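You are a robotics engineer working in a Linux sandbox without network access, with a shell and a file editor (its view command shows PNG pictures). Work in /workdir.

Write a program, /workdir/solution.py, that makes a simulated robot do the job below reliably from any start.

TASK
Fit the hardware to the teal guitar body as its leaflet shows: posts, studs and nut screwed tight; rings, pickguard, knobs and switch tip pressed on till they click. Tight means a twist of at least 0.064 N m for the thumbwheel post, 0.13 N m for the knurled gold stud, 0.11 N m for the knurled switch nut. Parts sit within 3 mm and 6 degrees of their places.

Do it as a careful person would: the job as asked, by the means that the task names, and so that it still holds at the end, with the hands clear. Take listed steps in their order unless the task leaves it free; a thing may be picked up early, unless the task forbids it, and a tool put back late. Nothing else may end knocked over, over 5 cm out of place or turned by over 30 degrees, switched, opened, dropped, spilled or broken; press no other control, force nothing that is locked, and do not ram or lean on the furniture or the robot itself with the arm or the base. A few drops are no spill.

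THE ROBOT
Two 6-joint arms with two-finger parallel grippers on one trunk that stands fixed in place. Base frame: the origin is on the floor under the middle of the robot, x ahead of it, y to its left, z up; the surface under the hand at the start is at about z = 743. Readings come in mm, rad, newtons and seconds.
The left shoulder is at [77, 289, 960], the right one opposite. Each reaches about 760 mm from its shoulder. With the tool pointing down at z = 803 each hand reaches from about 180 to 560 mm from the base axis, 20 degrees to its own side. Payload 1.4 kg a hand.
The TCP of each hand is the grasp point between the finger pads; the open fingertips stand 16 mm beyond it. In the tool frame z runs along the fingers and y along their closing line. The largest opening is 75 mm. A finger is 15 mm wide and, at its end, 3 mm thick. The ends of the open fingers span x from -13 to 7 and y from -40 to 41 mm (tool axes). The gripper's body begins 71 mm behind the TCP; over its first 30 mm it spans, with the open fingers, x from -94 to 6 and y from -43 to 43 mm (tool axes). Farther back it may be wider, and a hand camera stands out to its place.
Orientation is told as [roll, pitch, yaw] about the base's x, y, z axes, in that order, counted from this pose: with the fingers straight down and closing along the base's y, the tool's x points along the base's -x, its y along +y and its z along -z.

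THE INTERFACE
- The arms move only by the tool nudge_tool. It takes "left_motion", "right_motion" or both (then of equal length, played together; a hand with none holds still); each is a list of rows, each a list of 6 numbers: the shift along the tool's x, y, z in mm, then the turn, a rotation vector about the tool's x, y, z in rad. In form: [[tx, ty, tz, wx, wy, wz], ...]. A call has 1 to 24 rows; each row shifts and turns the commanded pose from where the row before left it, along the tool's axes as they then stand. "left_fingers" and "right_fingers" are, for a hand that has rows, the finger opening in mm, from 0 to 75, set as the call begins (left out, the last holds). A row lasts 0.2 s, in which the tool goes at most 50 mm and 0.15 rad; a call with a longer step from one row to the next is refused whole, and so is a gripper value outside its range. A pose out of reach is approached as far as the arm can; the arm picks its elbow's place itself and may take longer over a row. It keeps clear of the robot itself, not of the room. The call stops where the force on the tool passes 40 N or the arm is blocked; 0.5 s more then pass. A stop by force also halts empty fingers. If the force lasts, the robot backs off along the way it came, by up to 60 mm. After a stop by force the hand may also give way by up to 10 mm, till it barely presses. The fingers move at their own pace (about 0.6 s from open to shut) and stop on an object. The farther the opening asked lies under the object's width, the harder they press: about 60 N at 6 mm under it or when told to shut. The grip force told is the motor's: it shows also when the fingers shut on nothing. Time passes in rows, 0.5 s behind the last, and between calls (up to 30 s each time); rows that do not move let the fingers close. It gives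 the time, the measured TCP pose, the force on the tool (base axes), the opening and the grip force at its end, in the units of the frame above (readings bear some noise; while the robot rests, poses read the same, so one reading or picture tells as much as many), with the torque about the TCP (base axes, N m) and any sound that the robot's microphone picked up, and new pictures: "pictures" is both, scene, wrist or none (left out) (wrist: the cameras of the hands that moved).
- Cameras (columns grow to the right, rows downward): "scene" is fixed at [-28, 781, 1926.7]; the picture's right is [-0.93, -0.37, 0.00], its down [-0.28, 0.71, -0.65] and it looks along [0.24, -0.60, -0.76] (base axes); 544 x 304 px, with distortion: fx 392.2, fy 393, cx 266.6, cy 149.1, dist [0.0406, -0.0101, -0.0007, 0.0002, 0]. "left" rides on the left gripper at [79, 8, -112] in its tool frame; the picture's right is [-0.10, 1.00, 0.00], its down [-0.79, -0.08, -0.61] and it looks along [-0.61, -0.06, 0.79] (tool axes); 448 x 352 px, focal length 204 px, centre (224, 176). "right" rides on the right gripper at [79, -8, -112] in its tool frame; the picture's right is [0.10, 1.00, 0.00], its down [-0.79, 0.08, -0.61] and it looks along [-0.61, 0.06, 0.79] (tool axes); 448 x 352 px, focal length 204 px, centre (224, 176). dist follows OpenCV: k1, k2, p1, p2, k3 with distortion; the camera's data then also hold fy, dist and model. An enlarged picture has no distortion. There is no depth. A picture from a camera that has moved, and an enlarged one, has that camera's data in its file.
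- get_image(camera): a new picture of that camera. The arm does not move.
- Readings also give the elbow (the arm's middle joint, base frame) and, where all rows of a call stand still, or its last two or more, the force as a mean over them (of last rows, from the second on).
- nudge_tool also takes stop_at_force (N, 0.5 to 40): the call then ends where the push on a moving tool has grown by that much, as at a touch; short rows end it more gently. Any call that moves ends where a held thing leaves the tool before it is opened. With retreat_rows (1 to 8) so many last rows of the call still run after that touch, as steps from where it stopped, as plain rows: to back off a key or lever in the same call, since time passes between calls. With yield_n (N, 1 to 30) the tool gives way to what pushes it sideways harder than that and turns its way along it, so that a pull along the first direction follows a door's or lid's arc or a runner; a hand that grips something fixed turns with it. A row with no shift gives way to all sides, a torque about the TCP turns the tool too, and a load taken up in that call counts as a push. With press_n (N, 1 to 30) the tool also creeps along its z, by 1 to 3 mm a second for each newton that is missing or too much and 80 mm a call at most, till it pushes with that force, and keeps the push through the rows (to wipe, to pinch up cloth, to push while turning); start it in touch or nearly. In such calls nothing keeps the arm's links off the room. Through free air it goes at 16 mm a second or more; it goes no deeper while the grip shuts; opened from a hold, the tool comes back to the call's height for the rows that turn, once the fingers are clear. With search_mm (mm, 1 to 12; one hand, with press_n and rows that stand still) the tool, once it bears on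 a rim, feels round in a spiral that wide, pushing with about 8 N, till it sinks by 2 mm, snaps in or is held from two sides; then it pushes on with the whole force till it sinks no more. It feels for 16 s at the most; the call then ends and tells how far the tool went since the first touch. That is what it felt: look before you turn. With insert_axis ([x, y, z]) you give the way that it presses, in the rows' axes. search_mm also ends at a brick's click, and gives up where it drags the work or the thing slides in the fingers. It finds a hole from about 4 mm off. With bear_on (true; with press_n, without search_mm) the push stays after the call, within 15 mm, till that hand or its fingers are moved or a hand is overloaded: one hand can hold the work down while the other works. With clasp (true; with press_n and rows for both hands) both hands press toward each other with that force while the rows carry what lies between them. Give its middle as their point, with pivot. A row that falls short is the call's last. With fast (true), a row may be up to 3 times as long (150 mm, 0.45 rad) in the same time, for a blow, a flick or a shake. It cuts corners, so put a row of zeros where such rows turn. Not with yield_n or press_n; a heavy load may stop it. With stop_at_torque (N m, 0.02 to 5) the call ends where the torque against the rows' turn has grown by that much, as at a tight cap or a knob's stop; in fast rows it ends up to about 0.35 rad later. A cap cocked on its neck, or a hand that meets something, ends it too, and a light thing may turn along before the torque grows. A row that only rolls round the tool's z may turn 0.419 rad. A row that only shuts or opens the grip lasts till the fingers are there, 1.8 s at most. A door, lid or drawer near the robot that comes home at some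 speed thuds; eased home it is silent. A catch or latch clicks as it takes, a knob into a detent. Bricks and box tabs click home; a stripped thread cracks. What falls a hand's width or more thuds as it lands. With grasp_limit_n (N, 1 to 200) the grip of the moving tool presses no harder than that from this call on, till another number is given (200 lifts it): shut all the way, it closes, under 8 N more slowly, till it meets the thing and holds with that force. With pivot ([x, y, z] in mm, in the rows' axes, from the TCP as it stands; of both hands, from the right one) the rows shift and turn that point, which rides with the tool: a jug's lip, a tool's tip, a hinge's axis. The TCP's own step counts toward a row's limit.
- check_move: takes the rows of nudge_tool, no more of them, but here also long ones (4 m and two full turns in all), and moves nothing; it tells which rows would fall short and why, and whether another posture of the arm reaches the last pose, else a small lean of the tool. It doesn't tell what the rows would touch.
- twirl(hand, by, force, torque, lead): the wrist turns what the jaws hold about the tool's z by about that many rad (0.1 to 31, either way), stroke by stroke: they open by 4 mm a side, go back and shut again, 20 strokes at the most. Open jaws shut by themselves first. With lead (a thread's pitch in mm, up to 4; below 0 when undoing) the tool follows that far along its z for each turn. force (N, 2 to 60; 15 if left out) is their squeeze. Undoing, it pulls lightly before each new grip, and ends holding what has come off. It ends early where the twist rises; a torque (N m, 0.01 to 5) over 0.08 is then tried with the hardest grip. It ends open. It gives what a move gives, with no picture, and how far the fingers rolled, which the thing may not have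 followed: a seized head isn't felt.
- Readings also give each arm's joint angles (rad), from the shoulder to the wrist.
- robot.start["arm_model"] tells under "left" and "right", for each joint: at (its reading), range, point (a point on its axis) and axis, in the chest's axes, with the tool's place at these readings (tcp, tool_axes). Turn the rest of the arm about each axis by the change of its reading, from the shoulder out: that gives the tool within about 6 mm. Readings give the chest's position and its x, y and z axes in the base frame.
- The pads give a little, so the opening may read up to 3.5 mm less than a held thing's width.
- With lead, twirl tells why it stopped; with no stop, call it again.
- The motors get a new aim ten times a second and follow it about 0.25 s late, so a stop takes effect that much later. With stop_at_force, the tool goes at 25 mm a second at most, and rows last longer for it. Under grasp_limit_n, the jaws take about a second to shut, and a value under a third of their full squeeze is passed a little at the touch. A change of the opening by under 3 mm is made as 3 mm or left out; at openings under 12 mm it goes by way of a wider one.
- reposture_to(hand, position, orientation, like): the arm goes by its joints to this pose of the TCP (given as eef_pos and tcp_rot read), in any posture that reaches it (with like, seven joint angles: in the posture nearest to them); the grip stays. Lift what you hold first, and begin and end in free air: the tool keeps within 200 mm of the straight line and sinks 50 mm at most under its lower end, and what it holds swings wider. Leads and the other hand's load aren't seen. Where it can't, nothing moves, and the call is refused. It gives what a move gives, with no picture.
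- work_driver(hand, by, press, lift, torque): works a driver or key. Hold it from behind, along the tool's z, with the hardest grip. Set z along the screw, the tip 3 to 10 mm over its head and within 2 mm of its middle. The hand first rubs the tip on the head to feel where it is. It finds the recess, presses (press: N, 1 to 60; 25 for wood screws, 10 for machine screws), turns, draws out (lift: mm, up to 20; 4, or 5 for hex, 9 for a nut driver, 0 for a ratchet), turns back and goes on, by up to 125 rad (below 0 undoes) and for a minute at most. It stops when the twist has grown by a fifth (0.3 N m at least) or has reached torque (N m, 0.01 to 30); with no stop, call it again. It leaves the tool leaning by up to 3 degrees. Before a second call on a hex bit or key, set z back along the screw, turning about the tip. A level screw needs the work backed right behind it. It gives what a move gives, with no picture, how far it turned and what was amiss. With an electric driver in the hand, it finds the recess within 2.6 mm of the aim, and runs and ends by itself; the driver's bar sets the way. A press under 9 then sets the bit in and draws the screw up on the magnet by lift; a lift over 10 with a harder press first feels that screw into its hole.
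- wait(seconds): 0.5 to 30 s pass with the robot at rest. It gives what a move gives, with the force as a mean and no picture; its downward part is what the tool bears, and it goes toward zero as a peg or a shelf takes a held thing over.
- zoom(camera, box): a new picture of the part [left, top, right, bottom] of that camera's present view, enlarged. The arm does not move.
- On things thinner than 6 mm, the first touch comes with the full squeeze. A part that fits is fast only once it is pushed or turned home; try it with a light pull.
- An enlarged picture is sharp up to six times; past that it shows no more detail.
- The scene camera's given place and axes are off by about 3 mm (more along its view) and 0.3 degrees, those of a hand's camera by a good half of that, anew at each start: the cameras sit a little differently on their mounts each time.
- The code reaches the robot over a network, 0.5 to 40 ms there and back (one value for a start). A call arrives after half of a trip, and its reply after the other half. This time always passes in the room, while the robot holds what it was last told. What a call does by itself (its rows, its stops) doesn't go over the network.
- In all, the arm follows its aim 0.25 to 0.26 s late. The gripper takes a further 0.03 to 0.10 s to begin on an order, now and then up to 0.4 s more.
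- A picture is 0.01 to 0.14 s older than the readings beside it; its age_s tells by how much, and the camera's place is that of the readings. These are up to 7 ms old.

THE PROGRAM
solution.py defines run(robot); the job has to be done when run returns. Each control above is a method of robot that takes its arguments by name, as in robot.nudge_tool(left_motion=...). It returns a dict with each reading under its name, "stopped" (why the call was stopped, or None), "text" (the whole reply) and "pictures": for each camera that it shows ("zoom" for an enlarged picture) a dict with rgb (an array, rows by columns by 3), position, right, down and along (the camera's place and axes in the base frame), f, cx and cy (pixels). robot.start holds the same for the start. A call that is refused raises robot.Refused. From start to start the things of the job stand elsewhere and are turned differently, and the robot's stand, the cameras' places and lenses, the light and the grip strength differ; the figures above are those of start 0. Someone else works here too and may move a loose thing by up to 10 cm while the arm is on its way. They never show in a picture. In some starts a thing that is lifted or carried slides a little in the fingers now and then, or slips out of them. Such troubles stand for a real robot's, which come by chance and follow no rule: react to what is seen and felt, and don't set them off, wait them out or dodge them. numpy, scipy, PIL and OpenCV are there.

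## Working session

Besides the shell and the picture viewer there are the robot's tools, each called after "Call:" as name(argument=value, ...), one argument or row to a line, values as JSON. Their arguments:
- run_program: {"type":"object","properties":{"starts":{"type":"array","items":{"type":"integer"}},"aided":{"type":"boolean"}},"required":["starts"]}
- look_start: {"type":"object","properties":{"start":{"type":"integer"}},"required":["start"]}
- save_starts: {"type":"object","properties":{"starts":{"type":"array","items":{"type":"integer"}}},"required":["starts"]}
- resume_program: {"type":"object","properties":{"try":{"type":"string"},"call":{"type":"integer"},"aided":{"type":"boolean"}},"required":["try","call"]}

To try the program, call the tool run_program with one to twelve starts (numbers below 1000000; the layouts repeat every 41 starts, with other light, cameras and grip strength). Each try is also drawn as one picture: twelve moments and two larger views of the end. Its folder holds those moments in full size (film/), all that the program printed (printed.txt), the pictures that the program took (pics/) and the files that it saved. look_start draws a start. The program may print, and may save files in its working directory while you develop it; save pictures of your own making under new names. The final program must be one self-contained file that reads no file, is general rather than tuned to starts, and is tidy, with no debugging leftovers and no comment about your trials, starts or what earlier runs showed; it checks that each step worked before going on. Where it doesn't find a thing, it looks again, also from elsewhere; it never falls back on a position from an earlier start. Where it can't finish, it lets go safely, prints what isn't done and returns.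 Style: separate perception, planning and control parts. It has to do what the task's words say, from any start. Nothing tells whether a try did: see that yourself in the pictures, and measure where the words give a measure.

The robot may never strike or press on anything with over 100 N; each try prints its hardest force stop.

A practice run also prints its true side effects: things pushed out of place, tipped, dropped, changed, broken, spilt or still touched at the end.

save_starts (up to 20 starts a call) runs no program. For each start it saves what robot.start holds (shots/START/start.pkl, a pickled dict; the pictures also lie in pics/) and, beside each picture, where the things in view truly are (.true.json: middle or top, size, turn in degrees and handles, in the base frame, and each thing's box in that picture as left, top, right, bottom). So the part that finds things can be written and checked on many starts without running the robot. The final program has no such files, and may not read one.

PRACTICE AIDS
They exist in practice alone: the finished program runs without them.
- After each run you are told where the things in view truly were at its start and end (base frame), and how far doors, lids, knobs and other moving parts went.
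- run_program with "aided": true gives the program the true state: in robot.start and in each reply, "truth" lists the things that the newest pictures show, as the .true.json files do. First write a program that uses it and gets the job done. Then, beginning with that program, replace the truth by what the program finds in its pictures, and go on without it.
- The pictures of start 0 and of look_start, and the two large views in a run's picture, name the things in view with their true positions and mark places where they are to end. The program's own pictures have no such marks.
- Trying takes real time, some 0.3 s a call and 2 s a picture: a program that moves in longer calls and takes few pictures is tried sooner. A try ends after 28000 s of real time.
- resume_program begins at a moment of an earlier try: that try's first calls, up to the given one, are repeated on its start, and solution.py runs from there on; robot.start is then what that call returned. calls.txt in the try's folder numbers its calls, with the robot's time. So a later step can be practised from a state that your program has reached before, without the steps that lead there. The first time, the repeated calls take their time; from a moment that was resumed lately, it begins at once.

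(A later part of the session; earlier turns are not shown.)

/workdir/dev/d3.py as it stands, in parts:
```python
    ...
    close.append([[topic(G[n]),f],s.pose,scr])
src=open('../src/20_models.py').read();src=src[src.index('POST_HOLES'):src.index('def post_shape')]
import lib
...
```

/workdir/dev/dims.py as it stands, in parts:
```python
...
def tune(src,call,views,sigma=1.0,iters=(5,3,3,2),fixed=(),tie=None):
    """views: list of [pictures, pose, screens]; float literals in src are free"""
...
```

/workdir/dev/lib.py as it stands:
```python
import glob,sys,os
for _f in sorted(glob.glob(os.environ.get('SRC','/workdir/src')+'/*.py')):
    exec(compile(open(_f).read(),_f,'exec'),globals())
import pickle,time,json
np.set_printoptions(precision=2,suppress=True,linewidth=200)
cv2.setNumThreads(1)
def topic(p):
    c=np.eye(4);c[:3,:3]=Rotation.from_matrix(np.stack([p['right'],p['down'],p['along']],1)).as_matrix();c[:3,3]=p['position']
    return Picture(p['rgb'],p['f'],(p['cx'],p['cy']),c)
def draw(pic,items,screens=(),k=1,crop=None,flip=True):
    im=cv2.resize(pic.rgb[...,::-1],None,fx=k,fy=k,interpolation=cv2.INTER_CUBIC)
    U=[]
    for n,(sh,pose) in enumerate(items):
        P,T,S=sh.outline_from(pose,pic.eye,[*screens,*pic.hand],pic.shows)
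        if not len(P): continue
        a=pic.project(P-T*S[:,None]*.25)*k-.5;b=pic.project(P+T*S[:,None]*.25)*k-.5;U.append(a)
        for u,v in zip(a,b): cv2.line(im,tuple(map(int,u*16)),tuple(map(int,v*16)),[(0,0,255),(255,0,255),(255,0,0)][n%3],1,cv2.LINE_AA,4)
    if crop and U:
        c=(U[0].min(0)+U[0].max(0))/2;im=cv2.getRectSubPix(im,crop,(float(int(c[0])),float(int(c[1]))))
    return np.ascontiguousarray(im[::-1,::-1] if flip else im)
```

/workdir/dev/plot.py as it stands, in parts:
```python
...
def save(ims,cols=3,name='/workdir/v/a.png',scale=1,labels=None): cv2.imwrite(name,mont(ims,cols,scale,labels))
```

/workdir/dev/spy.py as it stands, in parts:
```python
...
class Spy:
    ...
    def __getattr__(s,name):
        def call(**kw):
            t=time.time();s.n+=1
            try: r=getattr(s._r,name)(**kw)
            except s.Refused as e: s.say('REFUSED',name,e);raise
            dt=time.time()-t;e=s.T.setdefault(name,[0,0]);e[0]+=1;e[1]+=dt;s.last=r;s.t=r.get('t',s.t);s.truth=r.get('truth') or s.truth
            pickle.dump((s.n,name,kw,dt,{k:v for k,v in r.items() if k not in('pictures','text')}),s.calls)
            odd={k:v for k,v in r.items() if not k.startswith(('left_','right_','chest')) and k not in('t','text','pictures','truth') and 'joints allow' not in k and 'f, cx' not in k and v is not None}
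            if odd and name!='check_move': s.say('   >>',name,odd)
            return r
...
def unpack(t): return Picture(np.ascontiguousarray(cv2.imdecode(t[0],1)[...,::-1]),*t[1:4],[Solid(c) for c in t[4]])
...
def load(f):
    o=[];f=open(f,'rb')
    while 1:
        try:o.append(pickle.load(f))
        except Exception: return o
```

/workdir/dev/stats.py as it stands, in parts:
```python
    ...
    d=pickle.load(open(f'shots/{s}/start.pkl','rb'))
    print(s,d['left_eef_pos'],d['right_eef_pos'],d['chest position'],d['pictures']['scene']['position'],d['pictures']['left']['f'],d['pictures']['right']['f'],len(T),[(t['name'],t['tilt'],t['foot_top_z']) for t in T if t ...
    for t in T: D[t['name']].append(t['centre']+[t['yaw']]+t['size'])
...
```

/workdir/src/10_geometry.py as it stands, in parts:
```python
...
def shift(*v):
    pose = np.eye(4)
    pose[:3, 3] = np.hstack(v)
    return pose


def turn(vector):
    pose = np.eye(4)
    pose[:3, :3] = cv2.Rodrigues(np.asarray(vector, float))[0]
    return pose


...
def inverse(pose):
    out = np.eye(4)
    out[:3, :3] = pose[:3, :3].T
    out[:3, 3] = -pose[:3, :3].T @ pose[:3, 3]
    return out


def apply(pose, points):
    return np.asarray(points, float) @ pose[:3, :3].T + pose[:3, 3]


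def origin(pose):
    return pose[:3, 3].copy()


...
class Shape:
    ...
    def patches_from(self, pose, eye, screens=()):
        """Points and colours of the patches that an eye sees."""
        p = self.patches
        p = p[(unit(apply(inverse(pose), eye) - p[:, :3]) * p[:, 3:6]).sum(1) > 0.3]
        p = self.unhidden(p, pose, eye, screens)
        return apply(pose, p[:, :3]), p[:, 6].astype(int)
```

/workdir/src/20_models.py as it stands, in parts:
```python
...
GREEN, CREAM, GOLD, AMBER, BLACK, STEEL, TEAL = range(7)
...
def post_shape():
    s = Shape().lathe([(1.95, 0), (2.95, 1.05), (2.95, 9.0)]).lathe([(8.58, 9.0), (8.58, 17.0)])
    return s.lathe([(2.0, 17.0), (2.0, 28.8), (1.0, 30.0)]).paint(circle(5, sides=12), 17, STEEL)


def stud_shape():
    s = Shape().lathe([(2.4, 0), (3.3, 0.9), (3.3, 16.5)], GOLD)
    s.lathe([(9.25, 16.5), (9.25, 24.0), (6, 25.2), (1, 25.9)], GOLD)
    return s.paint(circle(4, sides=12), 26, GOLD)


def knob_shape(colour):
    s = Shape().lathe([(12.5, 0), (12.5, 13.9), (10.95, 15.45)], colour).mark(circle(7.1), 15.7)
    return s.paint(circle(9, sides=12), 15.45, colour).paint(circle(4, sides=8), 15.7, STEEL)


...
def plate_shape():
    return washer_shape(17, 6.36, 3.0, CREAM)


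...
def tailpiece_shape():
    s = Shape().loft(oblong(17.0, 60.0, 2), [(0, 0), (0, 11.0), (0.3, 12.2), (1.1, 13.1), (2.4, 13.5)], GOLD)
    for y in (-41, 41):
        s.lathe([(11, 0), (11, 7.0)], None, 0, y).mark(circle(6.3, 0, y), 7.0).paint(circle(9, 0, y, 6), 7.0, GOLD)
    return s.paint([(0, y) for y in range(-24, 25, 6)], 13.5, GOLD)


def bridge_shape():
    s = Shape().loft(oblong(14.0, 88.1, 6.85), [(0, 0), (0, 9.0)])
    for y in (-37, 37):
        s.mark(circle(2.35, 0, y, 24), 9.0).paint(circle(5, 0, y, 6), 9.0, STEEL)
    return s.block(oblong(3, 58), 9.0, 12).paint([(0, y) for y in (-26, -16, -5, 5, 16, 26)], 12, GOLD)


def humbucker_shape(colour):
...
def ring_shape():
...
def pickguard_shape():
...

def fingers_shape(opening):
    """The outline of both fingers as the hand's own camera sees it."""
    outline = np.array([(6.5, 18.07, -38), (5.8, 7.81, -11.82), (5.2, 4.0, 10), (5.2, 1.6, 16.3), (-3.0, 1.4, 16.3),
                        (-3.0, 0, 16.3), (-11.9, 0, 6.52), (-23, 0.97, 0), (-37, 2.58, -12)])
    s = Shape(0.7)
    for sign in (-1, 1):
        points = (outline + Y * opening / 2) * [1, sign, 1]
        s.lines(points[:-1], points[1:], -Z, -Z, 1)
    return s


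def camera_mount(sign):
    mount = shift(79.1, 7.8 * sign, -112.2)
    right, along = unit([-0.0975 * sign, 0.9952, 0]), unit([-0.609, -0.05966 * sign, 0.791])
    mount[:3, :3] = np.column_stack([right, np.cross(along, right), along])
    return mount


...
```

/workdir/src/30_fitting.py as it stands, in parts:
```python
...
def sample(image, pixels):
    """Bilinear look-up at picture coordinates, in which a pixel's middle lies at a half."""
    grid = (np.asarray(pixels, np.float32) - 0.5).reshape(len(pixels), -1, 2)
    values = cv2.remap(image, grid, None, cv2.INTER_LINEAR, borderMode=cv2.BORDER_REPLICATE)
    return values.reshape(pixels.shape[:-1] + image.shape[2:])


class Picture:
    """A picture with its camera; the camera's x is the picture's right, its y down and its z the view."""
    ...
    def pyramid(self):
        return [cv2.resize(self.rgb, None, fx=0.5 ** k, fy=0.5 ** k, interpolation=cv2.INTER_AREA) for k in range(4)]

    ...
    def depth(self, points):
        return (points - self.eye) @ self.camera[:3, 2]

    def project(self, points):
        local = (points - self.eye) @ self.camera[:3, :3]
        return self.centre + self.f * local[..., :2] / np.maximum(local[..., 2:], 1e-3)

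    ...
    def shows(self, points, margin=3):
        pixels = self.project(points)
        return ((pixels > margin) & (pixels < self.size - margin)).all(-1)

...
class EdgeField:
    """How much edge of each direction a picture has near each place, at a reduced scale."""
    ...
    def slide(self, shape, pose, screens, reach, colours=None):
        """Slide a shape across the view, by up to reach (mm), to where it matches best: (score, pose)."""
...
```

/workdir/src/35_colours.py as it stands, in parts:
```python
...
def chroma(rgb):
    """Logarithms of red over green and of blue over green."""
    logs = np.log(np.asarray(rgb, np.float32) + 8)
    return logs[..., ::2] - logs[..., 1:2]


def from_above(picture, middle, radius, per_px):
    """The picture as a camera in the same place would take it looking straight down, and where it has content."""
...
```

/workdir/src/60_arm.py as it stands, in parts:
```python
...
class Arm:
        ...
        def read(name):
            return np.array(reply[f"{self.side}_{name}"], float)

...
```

```bash
cd /workdir; cut -c1-200 runs/011_start1/notes.txt; tail -qn1 runs/011*/notes.txt
```

```text
[5 5s]    >> get_image {'taken': ''}
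[5 5s] body 0.84
[7 8s] right cal 0.88 [-6.92  0.65 -0.92]
[9 13s] right cal 0.94 [-0.18 -0.29 -0.6 ]
[11 16s] right cal 0.86 [-3.4   0.18 -0.72]
[13 20s] right cal 0.89 [-1.   -2.32  0.38]
[15 24s] right cal 0.88 [ 0.56 -2.58 -0.74]
[17 27s] right cal 0.93 [ 1.52 -1.69  0.59]
[20 36s] left cal 0.81 [ -2.   -22.04  10.18]
[22 40s] left cal 0.82 [-3.78 -3.97  3.93]
[24 44s] left cal 0.81 [ 1.16 -1.93  3.4 ]
[26 49s] left cal 0.86 [-2.98  1.47 -3.55]
[28 53s] left cal 0.82 [ 1.44 -0.65  4.33]
[30 56s] left cal 0.96 [-2.79  1.07 -3.06]
[31 61s] G [ 372.53 -113.83  787.28] -1.53 [array([ 35.66,   3.06,  -9.41, -26.67,   1.58,  68.  ,   5.12,   8.51,   4.04,  -4.51,   9.79,  -1.81,   5.49]), array([ 37.39,   6.89,   3.93,  58.  ,  13.
[41 64s]    >> get_image {'taken': ''}
[41 64s] right (np.float64(272.5286684712642), np.float64(-113.82676295268418)) [ 272.18 -113.89 1090.04]
[51 68s]    >> get_image {'taken': ''}
[51 68s] right (np.float64(372.5286684712642), np.float64(-243.8267629526842)) [ 372.53 -245.23 1089.57]
[61 73s]    >> get_image {'taken': ''}
[61 73s] right (np.float64(352.5286684712642), np.float64(-413.8267629526842)) [ 354.4  -415.04 1090.18]
[71 76s]    >> get_image {'taken': ''}
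[71 76s] right (200, np.float64(-413.8267629526842)) [ 200.13 -415.74 1090.13]
[88 87s]    >> get_image {'taken': ''}
[88 87s] left (np.float64(372.5286684712642), np.float64(486.1732370473158)) [ 373.87  486.61 1087.87]
[98 92s]    >> get_image {'taken': ''}
[98 92s] left (np.float64(352.5286684712642), np.float64(306.1732370473158)) [ 353.55  307.62 1089.43]
[108 97s]    >> get_image {'taken': ''}
[108 97s] left (np.float64(372.5286684712642), np.float64(116.17323704731582)) [ 372.42  116.08 1090.72]
[118 102s]    >> get_image {'taken': ''}
[118 102s] left (200, np.float64(306.1732370473158)) [ 200.56  306.94 1090.28]
[135 108s] 150 760 0 0 ok 180 bad 165 left hand would fall short: row 1 (row 1: the arm would meet the robot's body; short by 13.0 mm and 0.0 rad; no clear posture reaches the last pose fr
[138 108s] 150 760 1.57 0 ok 270
[149 108s] 150 760 0 -0.5 ok 165 bad 150 left hand would fall short: row 1 (row 1: the arm would meet the robot's body; short by 19.0 mm and 0.035 rad; no clear posture reaches the last pose 
[159 108s] 150 860 0 0 ok 180 bad 165 left hand would fall short: row 1 (row 1: the arm would meet the robot's body; short by 8.0 mm and 0.0 rad; no clear posture reaches the last pose fro
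[162 108s] 150 860 1.57 0 ok 270
[172 108s] 150 860 0 -0.5 ok 180 bad 165 left hand would fall short: row 1 (row 1: the arm would meet the robot's body; short by 19.0 mm and 0.035 rad; no clear posture reaches the last pose 
[186 108s] 150 960 0 0 ok 105
[189 108s] 150 960 1.57 0 ok 270
[197 108s] 150 960 0 -0.5 ok 105
[205 108s] 300 760 0 0 ok 210 bad 195 left hand would fall short: row 1 (row 1: the arm would meet the robot's body; short by 18.0 mm and 0.0 rad; no clear posture reaches the last pose fr
[213 108s] 300 760 1.57 0 ok 210 bad 195 left hand would fall short: row 1 (row 1: the arm would meet the robot's body; short by 23.0 mm and 0.14 rad; no clear posture reaches the last pose f
[224 108s] 300 760 0 -0.5 ok 165 bad 150 left hand would fall short: row 1 (row 1: the arm would meet the robot's body; short by 9.0 mm and 0.017 rad; no clear posture reaches the last pose f
[231 108s] 300 860 0 0 ok 225 bad 210 left hand would fall short: row 1 (row 1: the arm would meet the robot's body; short by 20.0 mm and 0.0 rad; no clear posture reaches the last pose fr
[241 108s] 300 860 1.57 0 ok 180 bad 165 left hand would fall short: row 1 (row 1: the arm would meet the robot's body; short by 17.0 mm and 0.14 rad; no clear posture reaches the last pose f
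[251 108s] 300 860 0 -0.5 ok 180 bad 165 left hand would fall short: row 1 (row 1: the arm would meet the robot's body; short by 15.0 mm and 0.035 rad; no clear posture reaches the last pose 
[263 108s] 300 960 0 0 ok 150 bad 135 left hand would fall short: row 1 (row 1: the arm would meet the robot's body; short by 12.0 mm and 0.0 rad; no clear posture reaches the last pose fr
[275 108s] 300 960 1.57 0 ok 150 bad 135 left hand would fall short: row 1 (row 1: the arm would meet the robot's body; short by 9.0 mm and 0.07 rad; no clear posture reaches the last pose fr
[277 108s] 300 960 0 -0.5 ok 165
[287 108s] 420 760 0 0 ok 180 bad 165 left hand would fall short: row 1 (row 1: the arm would meet the robot's body; short by 9.0 mm and 0.0 rad; no clear posture reaches the last pose fro
[295 108s] 420 760 1.57 0 ok 210 bad 195 left hand would fall short: row 1 (row 1: the arm would meet the robot's body; short by 24.0 mm and 0.14 rad; no clear posture reaches the last pose f
[306 108s] 420 760 0 -0.5 ok 165 bad 150 left hand would fall short: row 1 (row 1: the arm would meet the robot's body; short by 7.0 mm and 0.017 rad; no clear posture reaches the last pose f
[316 108s] 420 860 0 0 ok 180 bad 165 left hand would fall short: row 1 (row 1: the arm would meet the robot's body; short by 7.0 mm and 0.0 rad; no clear posture reaches the last pose fro
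[326 108s] 420 860 1.57 0 ok 180 bad 165 left hand would fall short: row 1 (row 1: the arm would meet the robot's body; short by 18.0 mm and 0.14 rad; no clear posture reaches the last pose f
[336 108s] 420 860 0 -0.5 ok 180 bad 165 left hand would fall short: row 1 (row 1: the arm would meet the robot's body; short by 16.0 mm and 0.035 rad; no clear posture reaches the last pose 
[350 108s] 420 960 0 0 ok 105
[364 108s] 420 960 1.57 0 ok 105
[372 108s] 420 960 0 -0.5 ok 105
[372 108s] real 142 cpu 11 {'reposture_to': (2, 1), 'nudge_tool': (32, 60), 'get_image': (9, 7), 'zoom': (82, 37), 'check_move': (247, 27)}
[372 108s] real 142 cpu 11 {'reposture_to': (2, 1), 'nudge_tool': (32, 60), 'get_image': (9, 7), 'zoom': (82, 37), 'check_move': (247, 27)}
[197 105s] real 113 cpu 9 {'reposture_to': (2, 1), 'nudge_tool': (32, 58), 'get_image': (9, 7), 'zoom': (82, 33), 'check_move': (72, 6)}
[197 105s] real 119 cpu 10 {'reposture_to': (2, 1), 'nudge_tool': (32, 63), 'get_image': (9, 6), 'zoom': (82, 33), 'check_move': (72, 7)}
[197 109s] real 122 cpu 10 {'reposture_to': (2, 1), 'nudge_tool': (32, 62), 'get_image': (9, 6), 'zoom': (82, 35), 'check_move': (72, 9)}
[197 110s] real 117 cpu 10 {'reposture_to': (2, 1), 'nudge_tool': (32, 58), 'get_image': (9, 6), 'zoom': (82, 35), 'check_move': (72, 8)}
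[197 109s] real 119 cpu 10 {'reposture_to': (2, 1), 'nudge_tool': (32, 62), 'get_image': (9, 5), 'zoom': (82, 34), 'check_move': (72, 8)}
```

```bash
cd /workdir/dev && sed -i "s/k not in('t','text','pictures','truth')/k not in('t','text','pictures','truth','taken')/" spy.py && cat > d17.py <<'E'
from spy import *; from plot import *
ims=[]
for st in (1,3,7,15):
    P=load(f'../runs/011_start{st}/pics.pkl');d=P[0];p=unpack(d['pic']);c=p.project(apply(d['G'],[0,215,45]))
    k=p.f/p.depth(apply(d['G'],[0,215,45]))
    im=cv2.getRectSubPix(p.rgb,(int(380*k),int(230*k)),tuple(map(float,c)));ims.append(cv2.resize(im[::-1,::-1,::-1],(760,460)))
save(ims,2)
P=load(f'../runs/011_start15/pics.pkl')
save([unpack(d['pic']).rgb[::-1,::-1,::-1] for d in P if d['tag']=='survey'],2,'/workdir/v/b.png',.43)
E
python d17.py
```

```text
Traceback (most recent call last):
  File "/workdir/dev/d17.py", line 4, in <module>
    P=load(f'../runs/011_start{st}/pics.pkl');d=P[0];p=unpack(d['pic']);c=p.project(apply(d['G'],[0,215,45]))
                                                                                          ~^^^^^
KeyError: 'G'
```

View /workdir/v/a.png

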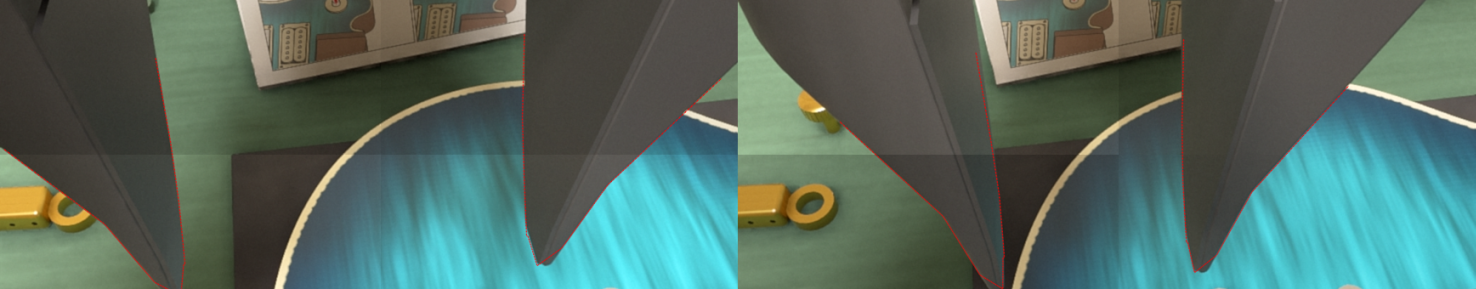

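View /workdir/v/b.png

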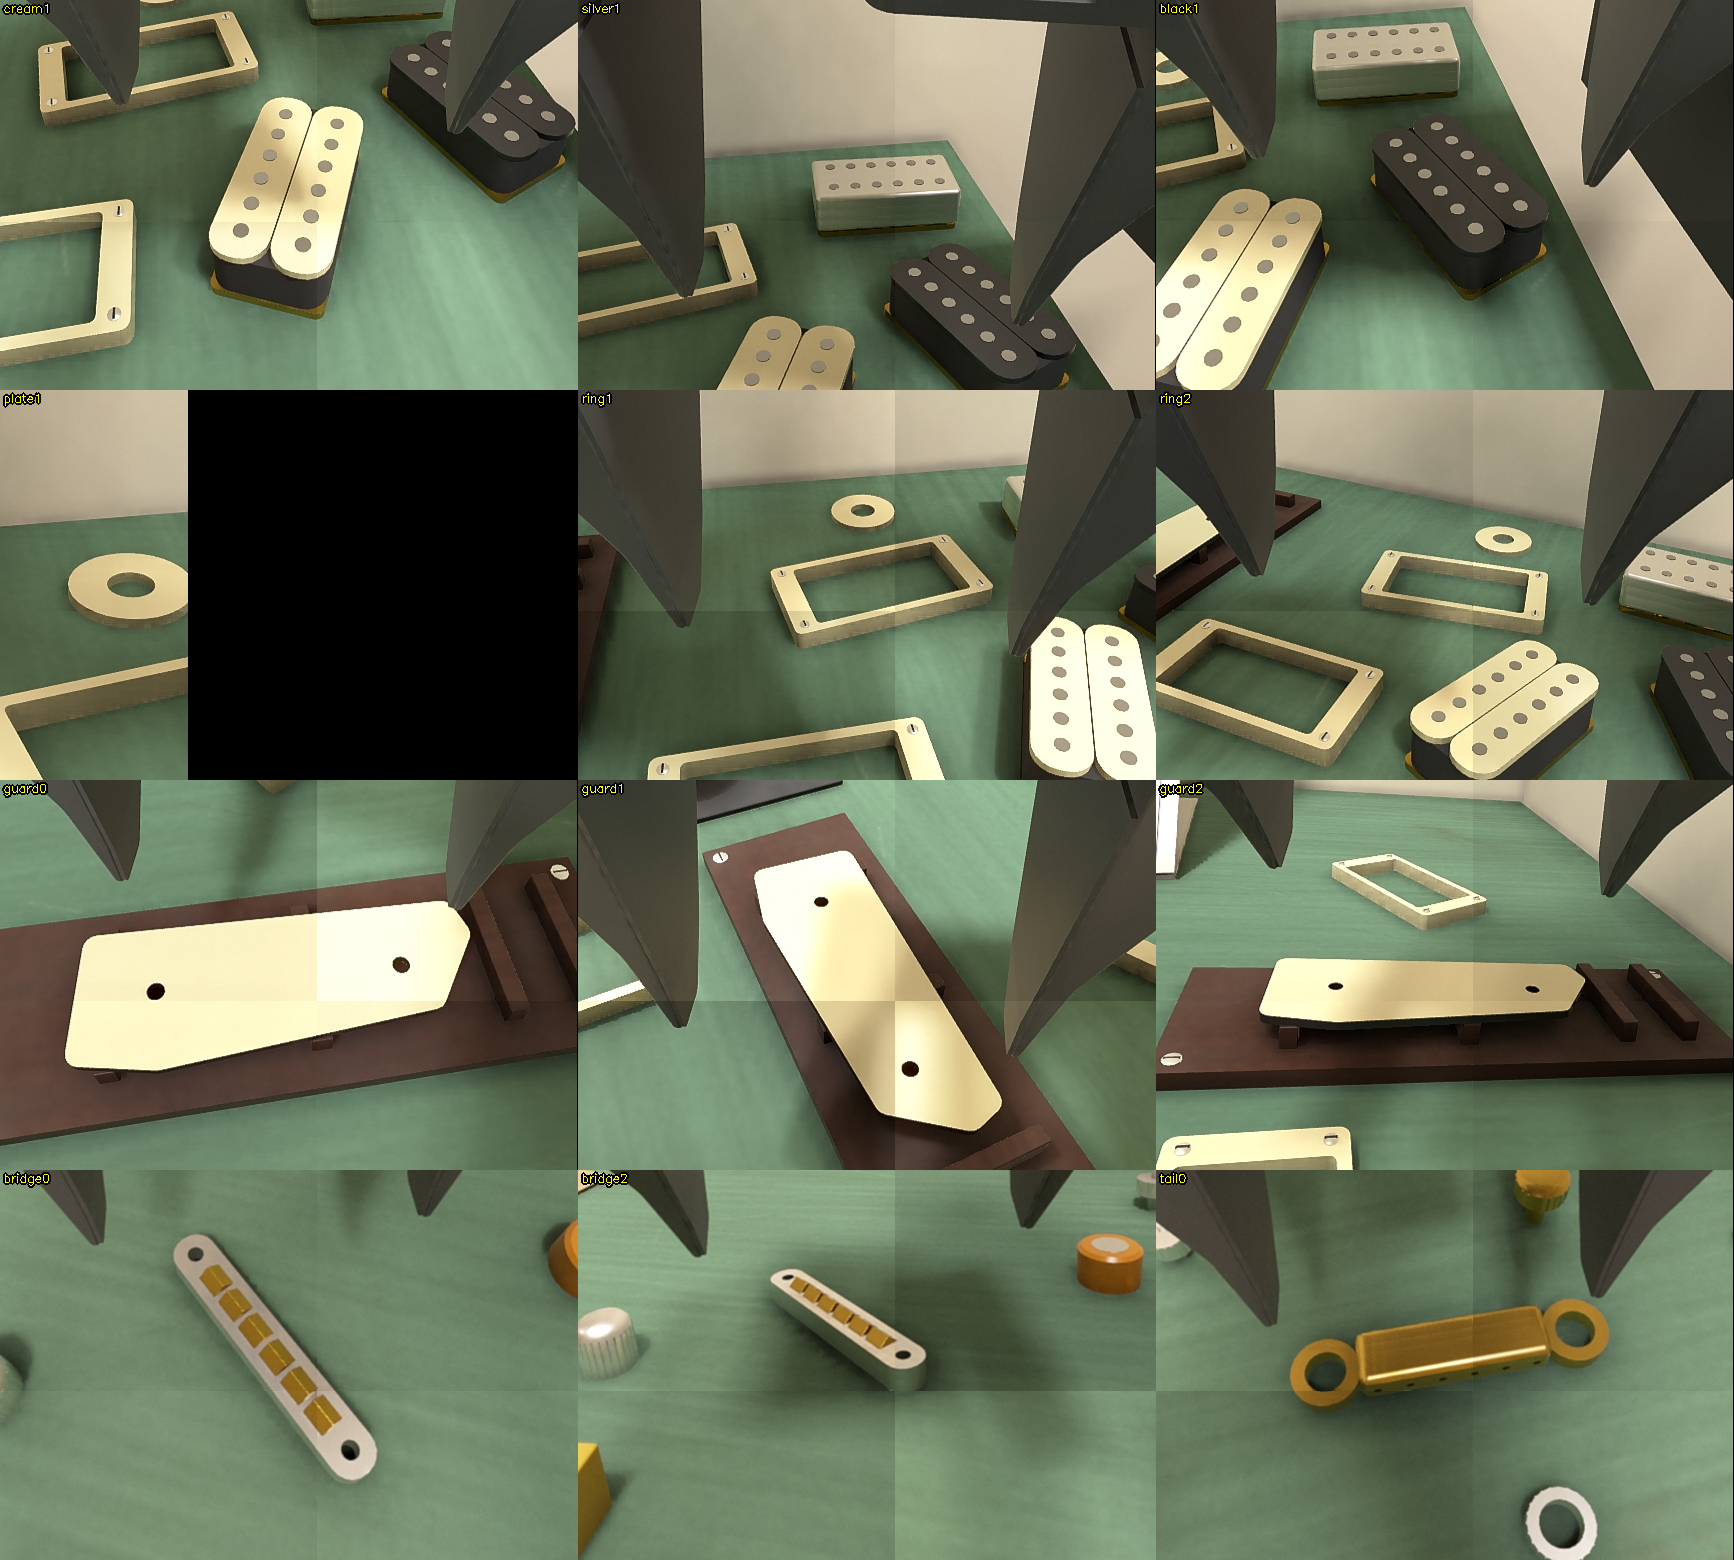

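```bash
cd /workdir/dev && rm -f ../v/*.png && sed -i "s/d=P\[0\]/d=P[1]/" d17.py && python d17.py
```

```text
(no output)
```

View /workdir/v/a.png

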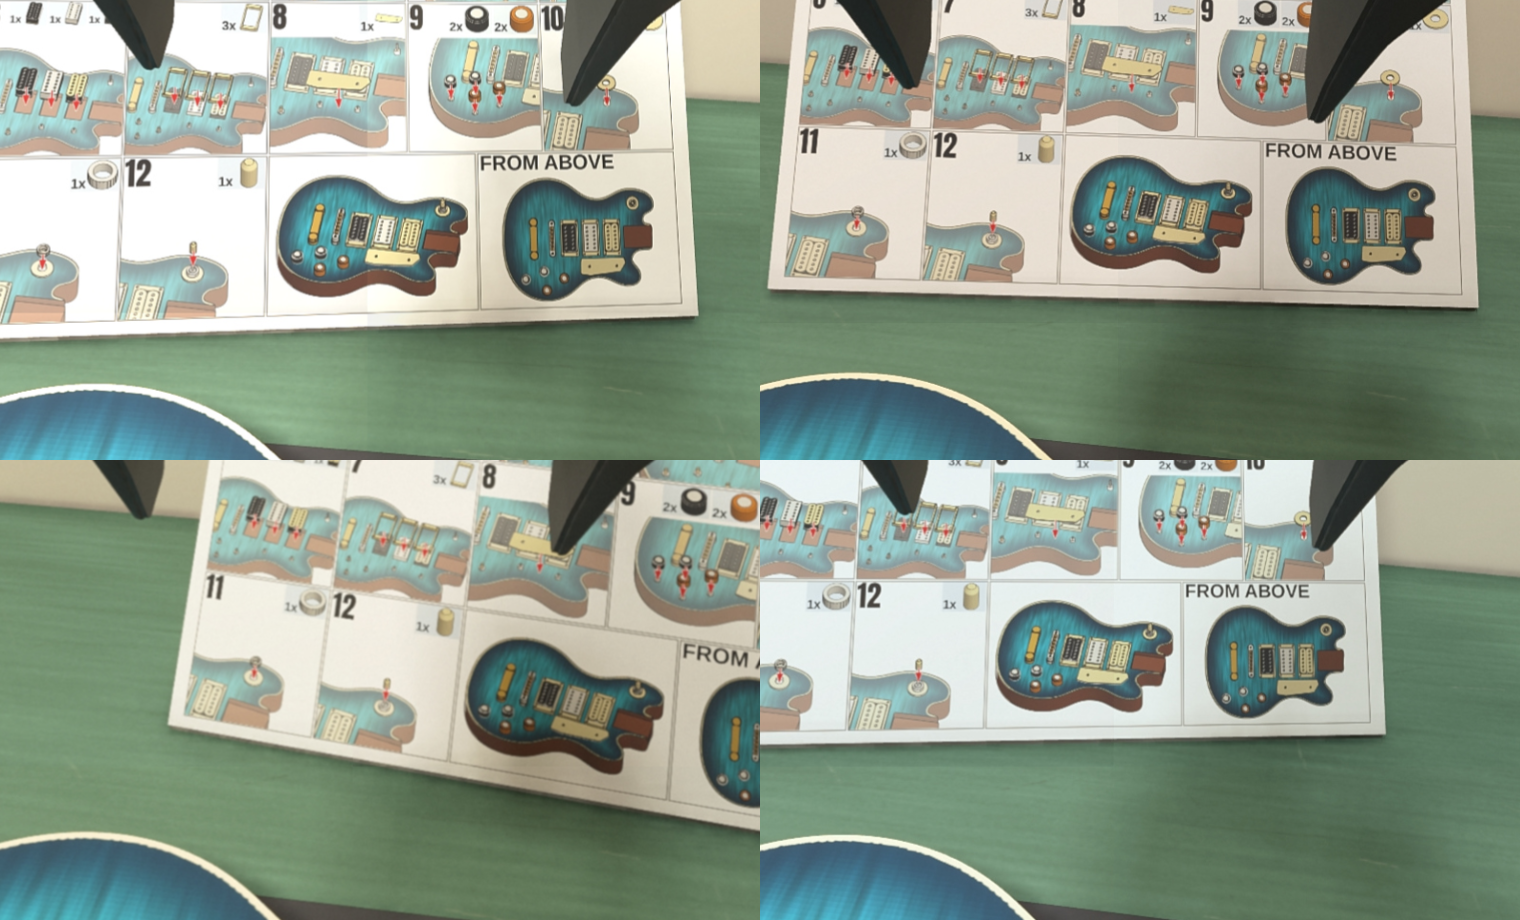

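View /workdir/v/b.png

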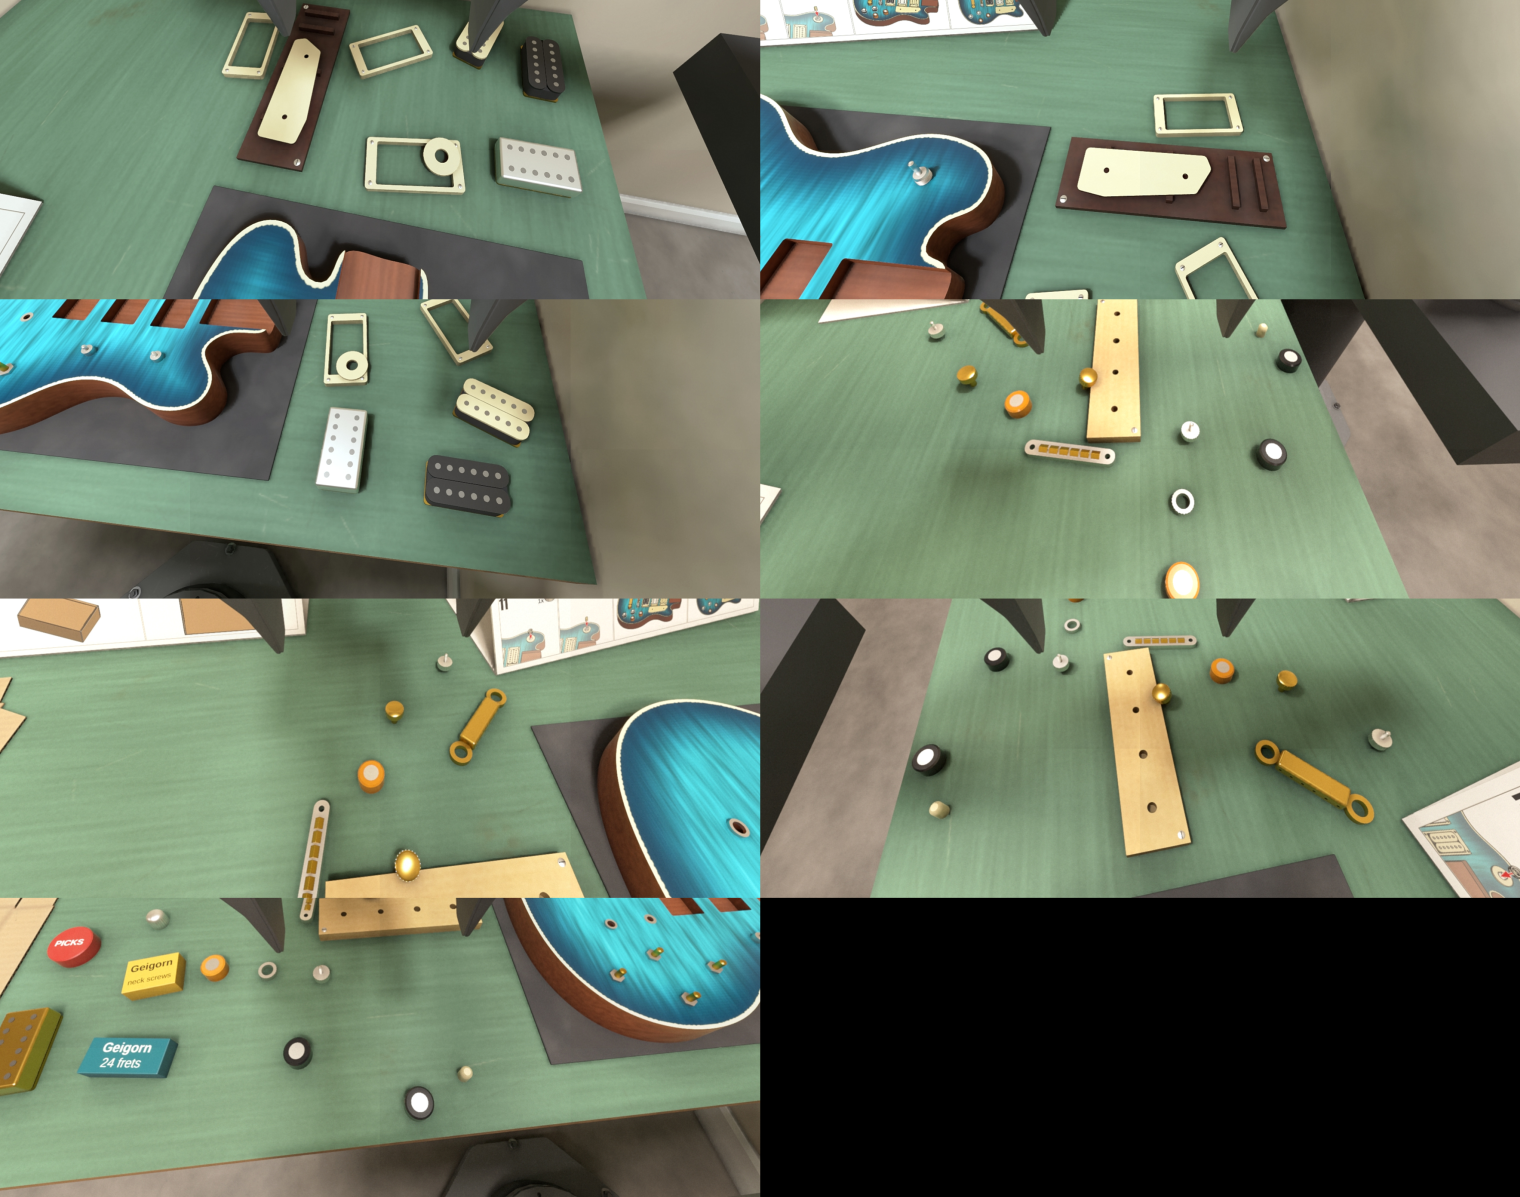

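```bash
cd /workdir/dev && cat > d18.py <<'E'
from spy import *; from plot import *
SH={'cream humb':humbucker_shape(CREAM),'silver':humbucker_shape(STEEL),'black humb':humbucker_shape(BLACK),'bridge':bridge_shape(),'tail':tailpiece_shape(),'plate':plate_shape(),'post':post_shape(),'stud':stud_shape(),'ring':ring_shape(),'guard':pickguard_shape(),'amber':knob_shape(AMBER),'tone':knob_shape(BLACK)}
C={};GR=[]
for st in (1,2,3,7,11,15):
    E={'left':[],'right':[]}
    for d in load(f'../runs/011_start{st}/pics.pkl'):
        if d['tag']!='survey': continue
        p=unpack(d['pic']);sm=p.pyramid[3];h=chroma(sm);g=(h[...,0]<-.1)&(h[...,1]<-.08);g0=np.median(h[g],0);v0=np.median(sm[g][:,1]);GR.append(np.r_[g0,v0,np.percentile(h[g]-g0,[2,98],axis=0).ravel(),np.log(np.percentile(sm[g][:,1],[1,99])/v0)])
        for t in d['truth']:
            k=[k for k in SH if k in t['name']]
            if not k or t['tilt']>2 or not p.shows(np.array(t['centre']),40): continue
            sh=SH[k[0]];T=shift(t['centre'][:2],t['foot_top_z'][0])@turn(Z*np.radians(t['yaw']));v,kn=from_above(p,np.array(t['centre']),sh.radius+30,max(.6,sh.radius/45))
            c=EdgeField(v,1).slide(sh,T,p.hand,25);s=fit(sh,c[1],[p],(),((5,5,3),.03),(5,3,2))
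            if s.support<.55: continue
            E[d['side']].append(origin(s.pose)-origin(T));P,K=sh.patches_from(s.pose,p.eye,p.hand);m=p.shows(P);rgb=sample(p.smooth,p.project(P[m])) if m.any() else 0
            for c in set(K[m]): x=rgb[K[m]==c];C.setdefault((k[0],c),[]).append(np.r_[np.median(chroma(x)-g0,0),np.log(np.median(x[:,1])/v0),s.support])
    print(st,[(np.mean(e,0).round(1),np.std(e,0).round(1)) for e in E.values()])
print('green',np.percentile(GR,[0,50,100],axis=0))
for k,v in sorted(C.items(),key=lambda x:x[0][1]): print(k[0],k[1],len(v),*np.percentile(v,[0,50,100],axis=0).T)
E
python d18.py
cat > d15.py <<'E'
from dims import *; from plot import *; from spy import load,unpack
src=open('../src/20_models.py').read();src=src[src.index('def fingers_shape'):src.index('def camera_mount')].replace('(5.2, 4.0, 10)','(5.2, 4.6, 7), (5.2, 2.8, 12.5)').replace('12.5','25 / 2')
V=[];K=[]
for st in (1,2,3,7,11,15):
    for d in load(f'../runs/011_start{st}/pics.pkl'):
        if d['tag']=='fingers': p=unpack(d['pic']);V.append([[Picture(p.rgb,p.f,p.centre,inverse(d['tool'])@p.camera)],np.eye(4),(),'fingers_shape(%g)'%d['opening']])
for it in range(4):
    exec(src);R=[fit(eval(v[3]),np.eye(4),v[0],(),(2,1e-4),(20,12,8,4,3),pivot=Z*10) for v in V];t=np.array([origin(r.pose) for r in R]).reshape(-1,3,3);m=np.median(t,1)
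    print((t-m[:,None]).mean(0).ravel(),(t-m[:,None]).std(0).ravel(),m.mean(0),np.percentile([r.support for r in R],[0,50]))
    for k,v in enumerate(V): v[1]=shift(m[k//3])
    x,b,src=tune(src,None,V,fixed=('16.3','0.7','6.5','5.8','5.2'),tie=[1e7]*3+[1e11]*3,iters=(5,3,2),sigma=3)
print(src,[v[3] for v in V[:3]])
save([draw(v[0][0],[(b(v[3]),v[1])]) for v in V[:3]],3)
E
python d15.py
```

```text
1 [(array([-14.8,  20. ,   2.2]), array([3. , 5.6, 3.2])), (array([14. ,  6.8,  2.9]), array([3.1, 5.6, 2. ]))]
2 [(array([-5.4,  7.9, -1.4]), array([2.9, 3.1, 3.3])), (array([ 4.1, -4. , -0.1]), array([1.8, 3.6, 1.8]))]
3 [(array([-2.2, -4.5, -1.2]), array([3.7, 2.7, 3.3])), (array([-11. ,  -8.5,  -1.3]), array([1.4, 2.5, 1.9]))]
7 [(array([-6.5,  4. ,  4.1]), array([2.7, 2.9, 2.8])), (array([-9. , -6.8,  3.3]), array([1.1, 1.3, 3.4]))]
11 [(array([-1.2,  7.3,  1.5]), array([2.2, 3. , 3.5])), (array([7.8, 0.3, 1.2]), array([1.3, 2.2, 2.1]))]
15 [(array([-1.3,  0.1,  0.8]), array([1.8, 2.5, 3.3])), (array([-3.5, -5.9,  0.1]), array([1.4, 1.2, 3.1]))]
green [[ -0.24  -0.26  86.    -0.03  -0.14   0.02   0.01  -1.19   0.1 ]
 [ -0.18  -0.23 133.5   -0.02  -0.1    0.04   0.03  -0.79   0.18]
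 [ -0.14  -0.17 159.    -0.01  -0.05   0.09   0.07  -0.42   0.37]]
cream humb 1 11 [0.21 0.26 0.33] [-0.12 -0.    0.18] [0.01 0.47 0.68] [0.74 0.81 0.93]
plate 1 7 [0.23 0.32 0.33] [-0.12 -0.06  0.03] [0.12 0.3  0.55] [0.55 0.81 1.  ]
ring 1 30 [0.21 0.25 0.33] [-0.08  0.02  0.09] [0.13 0.52 0.82] [0.82 0.95 0.98]
guard 1 12 [0.23 0.25 0.29] [-0.06  0.02  0.1 ] [0.41 0.49 0.58] [0.95 0.97 0.98]
bridge 2 16 [0.31 0.44 0.52] [-1.02 -0.71 -0.31] [-0.45 -0.07  0.27] [0.78 0.93 0.99]
tail 2 18 [0.15 0.48 0.5 ] [-0.82 -0.74  0.2 ] [-0.54 -0.08  0.6 ] [0.6  0.84 0.91]
stud 2 29 [0.17 0.45 0.51] [-0.81 -0.71  0.07] [-1.12 -0.11  0.48] [0.64 0.86 0.95]
amber 3 31 [0.42 0.59 0.71] [-1.19 -0.83 -0.07] [-0.58  0.04  0.36] [0.73 0.87 0.96]
cream humb 4 8 [0.21 0.23 0.31] [0.08 0.14 0.15] [-1.67 -1.29 -1.11] [0.74 0.8  0.9 ]
black humb 4 12 [0.22 0.26 0.31] [0.08 0.13 0.18] [-1.3  -0.92 -0.4 ] [0.71 0.82 0.94]
tone 4 3 [0.21 0.28 0.3 ] [0.11 0.17 0.2 ] [-1.24 -1.21  0.37] [0.73 0.8  0.89]
silver 5 12 [0.2  0.24 0.33] [0.03 0.14 0.23] [-0.07  0.43  0.93] [0.64 0.81 0.87]
bridge 5 16 [0.19 0.25 0.3 ] [0.07 0.11 0.24] [-0.05  0.31  0.71] [0.78 0.93 0.99]
amber 5 31 [0.16 0.25 0.31] [0.04 0.1  0.22] [-0.05  0.33  0.75] [0.73 0.87 0.96]
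post 5 24 [0.15 0.24 0.28] [0.05 0.14 0.25] [0.01 0.34 0.68] [0.66 0.77 0.9 ]
tone 5 3 [0.14 0.27 0.28] [0.09 0.12 0.25] [0.16 0.24 0.71] [0.73 0.8  0.89]
[ 0.34  0.01 -0.67 -0.06 -0.    0.21 -0.27 -0.01  0.33] [0.13 0.04 0.22 0.13 0.03 0.34 0.27 0.05 0.4 ] [-0.4   0.38  0.81] [0.57 0.73]
[ 0.26  0.01 -0.67  0.   -0.    0.   -0.62 -0.    1.1 ] [0.14 0.05 0.24 0.   0.01 0.   0.29 0.05 0.55] [-0.15  0.38  0.3 ] [0.68 0.8 ]
[ 0.17  0.01 -0.51  0.   -0.01  0.   -0.48 -0.01  0.89] [0.13 0.05 0.22 0.   0.01 0.   0.28 0.04 0.5 ] [ 0.07  0.38 -0.15] [0.69 0.81]
[ 0.11  0.   -0.42 -0.   -0.01  0.   -0.38 -0.01  0.75] [0.12 0.04 0.23 0.03 0.01 0.   0.26 0.03 0.48] [ 0.23  0.38 -0.48] [0.7  0.81]
def fingers_shape(opening):
    """The outline of both fingers as the hand's own camera sees it."""
    outline = np.array([(6.5, 17.99, -38), (5.8, 7.63, -11.64), (5.2, 4.59, 7), (5.2, 3.68, 25 / 2), (5.2, 0.44, 16.3), (-4.35, -0.01, 16.3),
                        (-4.35, 0, 16.3), (-16.76, 0, 2.65), (-23, 0.44, 0), (-37, 1.76, -12)])
    s = Shape(0.7)
    for sign in (-1, 1):
        points = (outline + Y * opening / 2) * [1, sign, 1]
        s.lines(points[:-1], points[1:], -Z, -Z, 1)
    return s


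 ['fingers_shape(75)', 'fingers_shape(44.9)', 'fingers_shape(22)']
```

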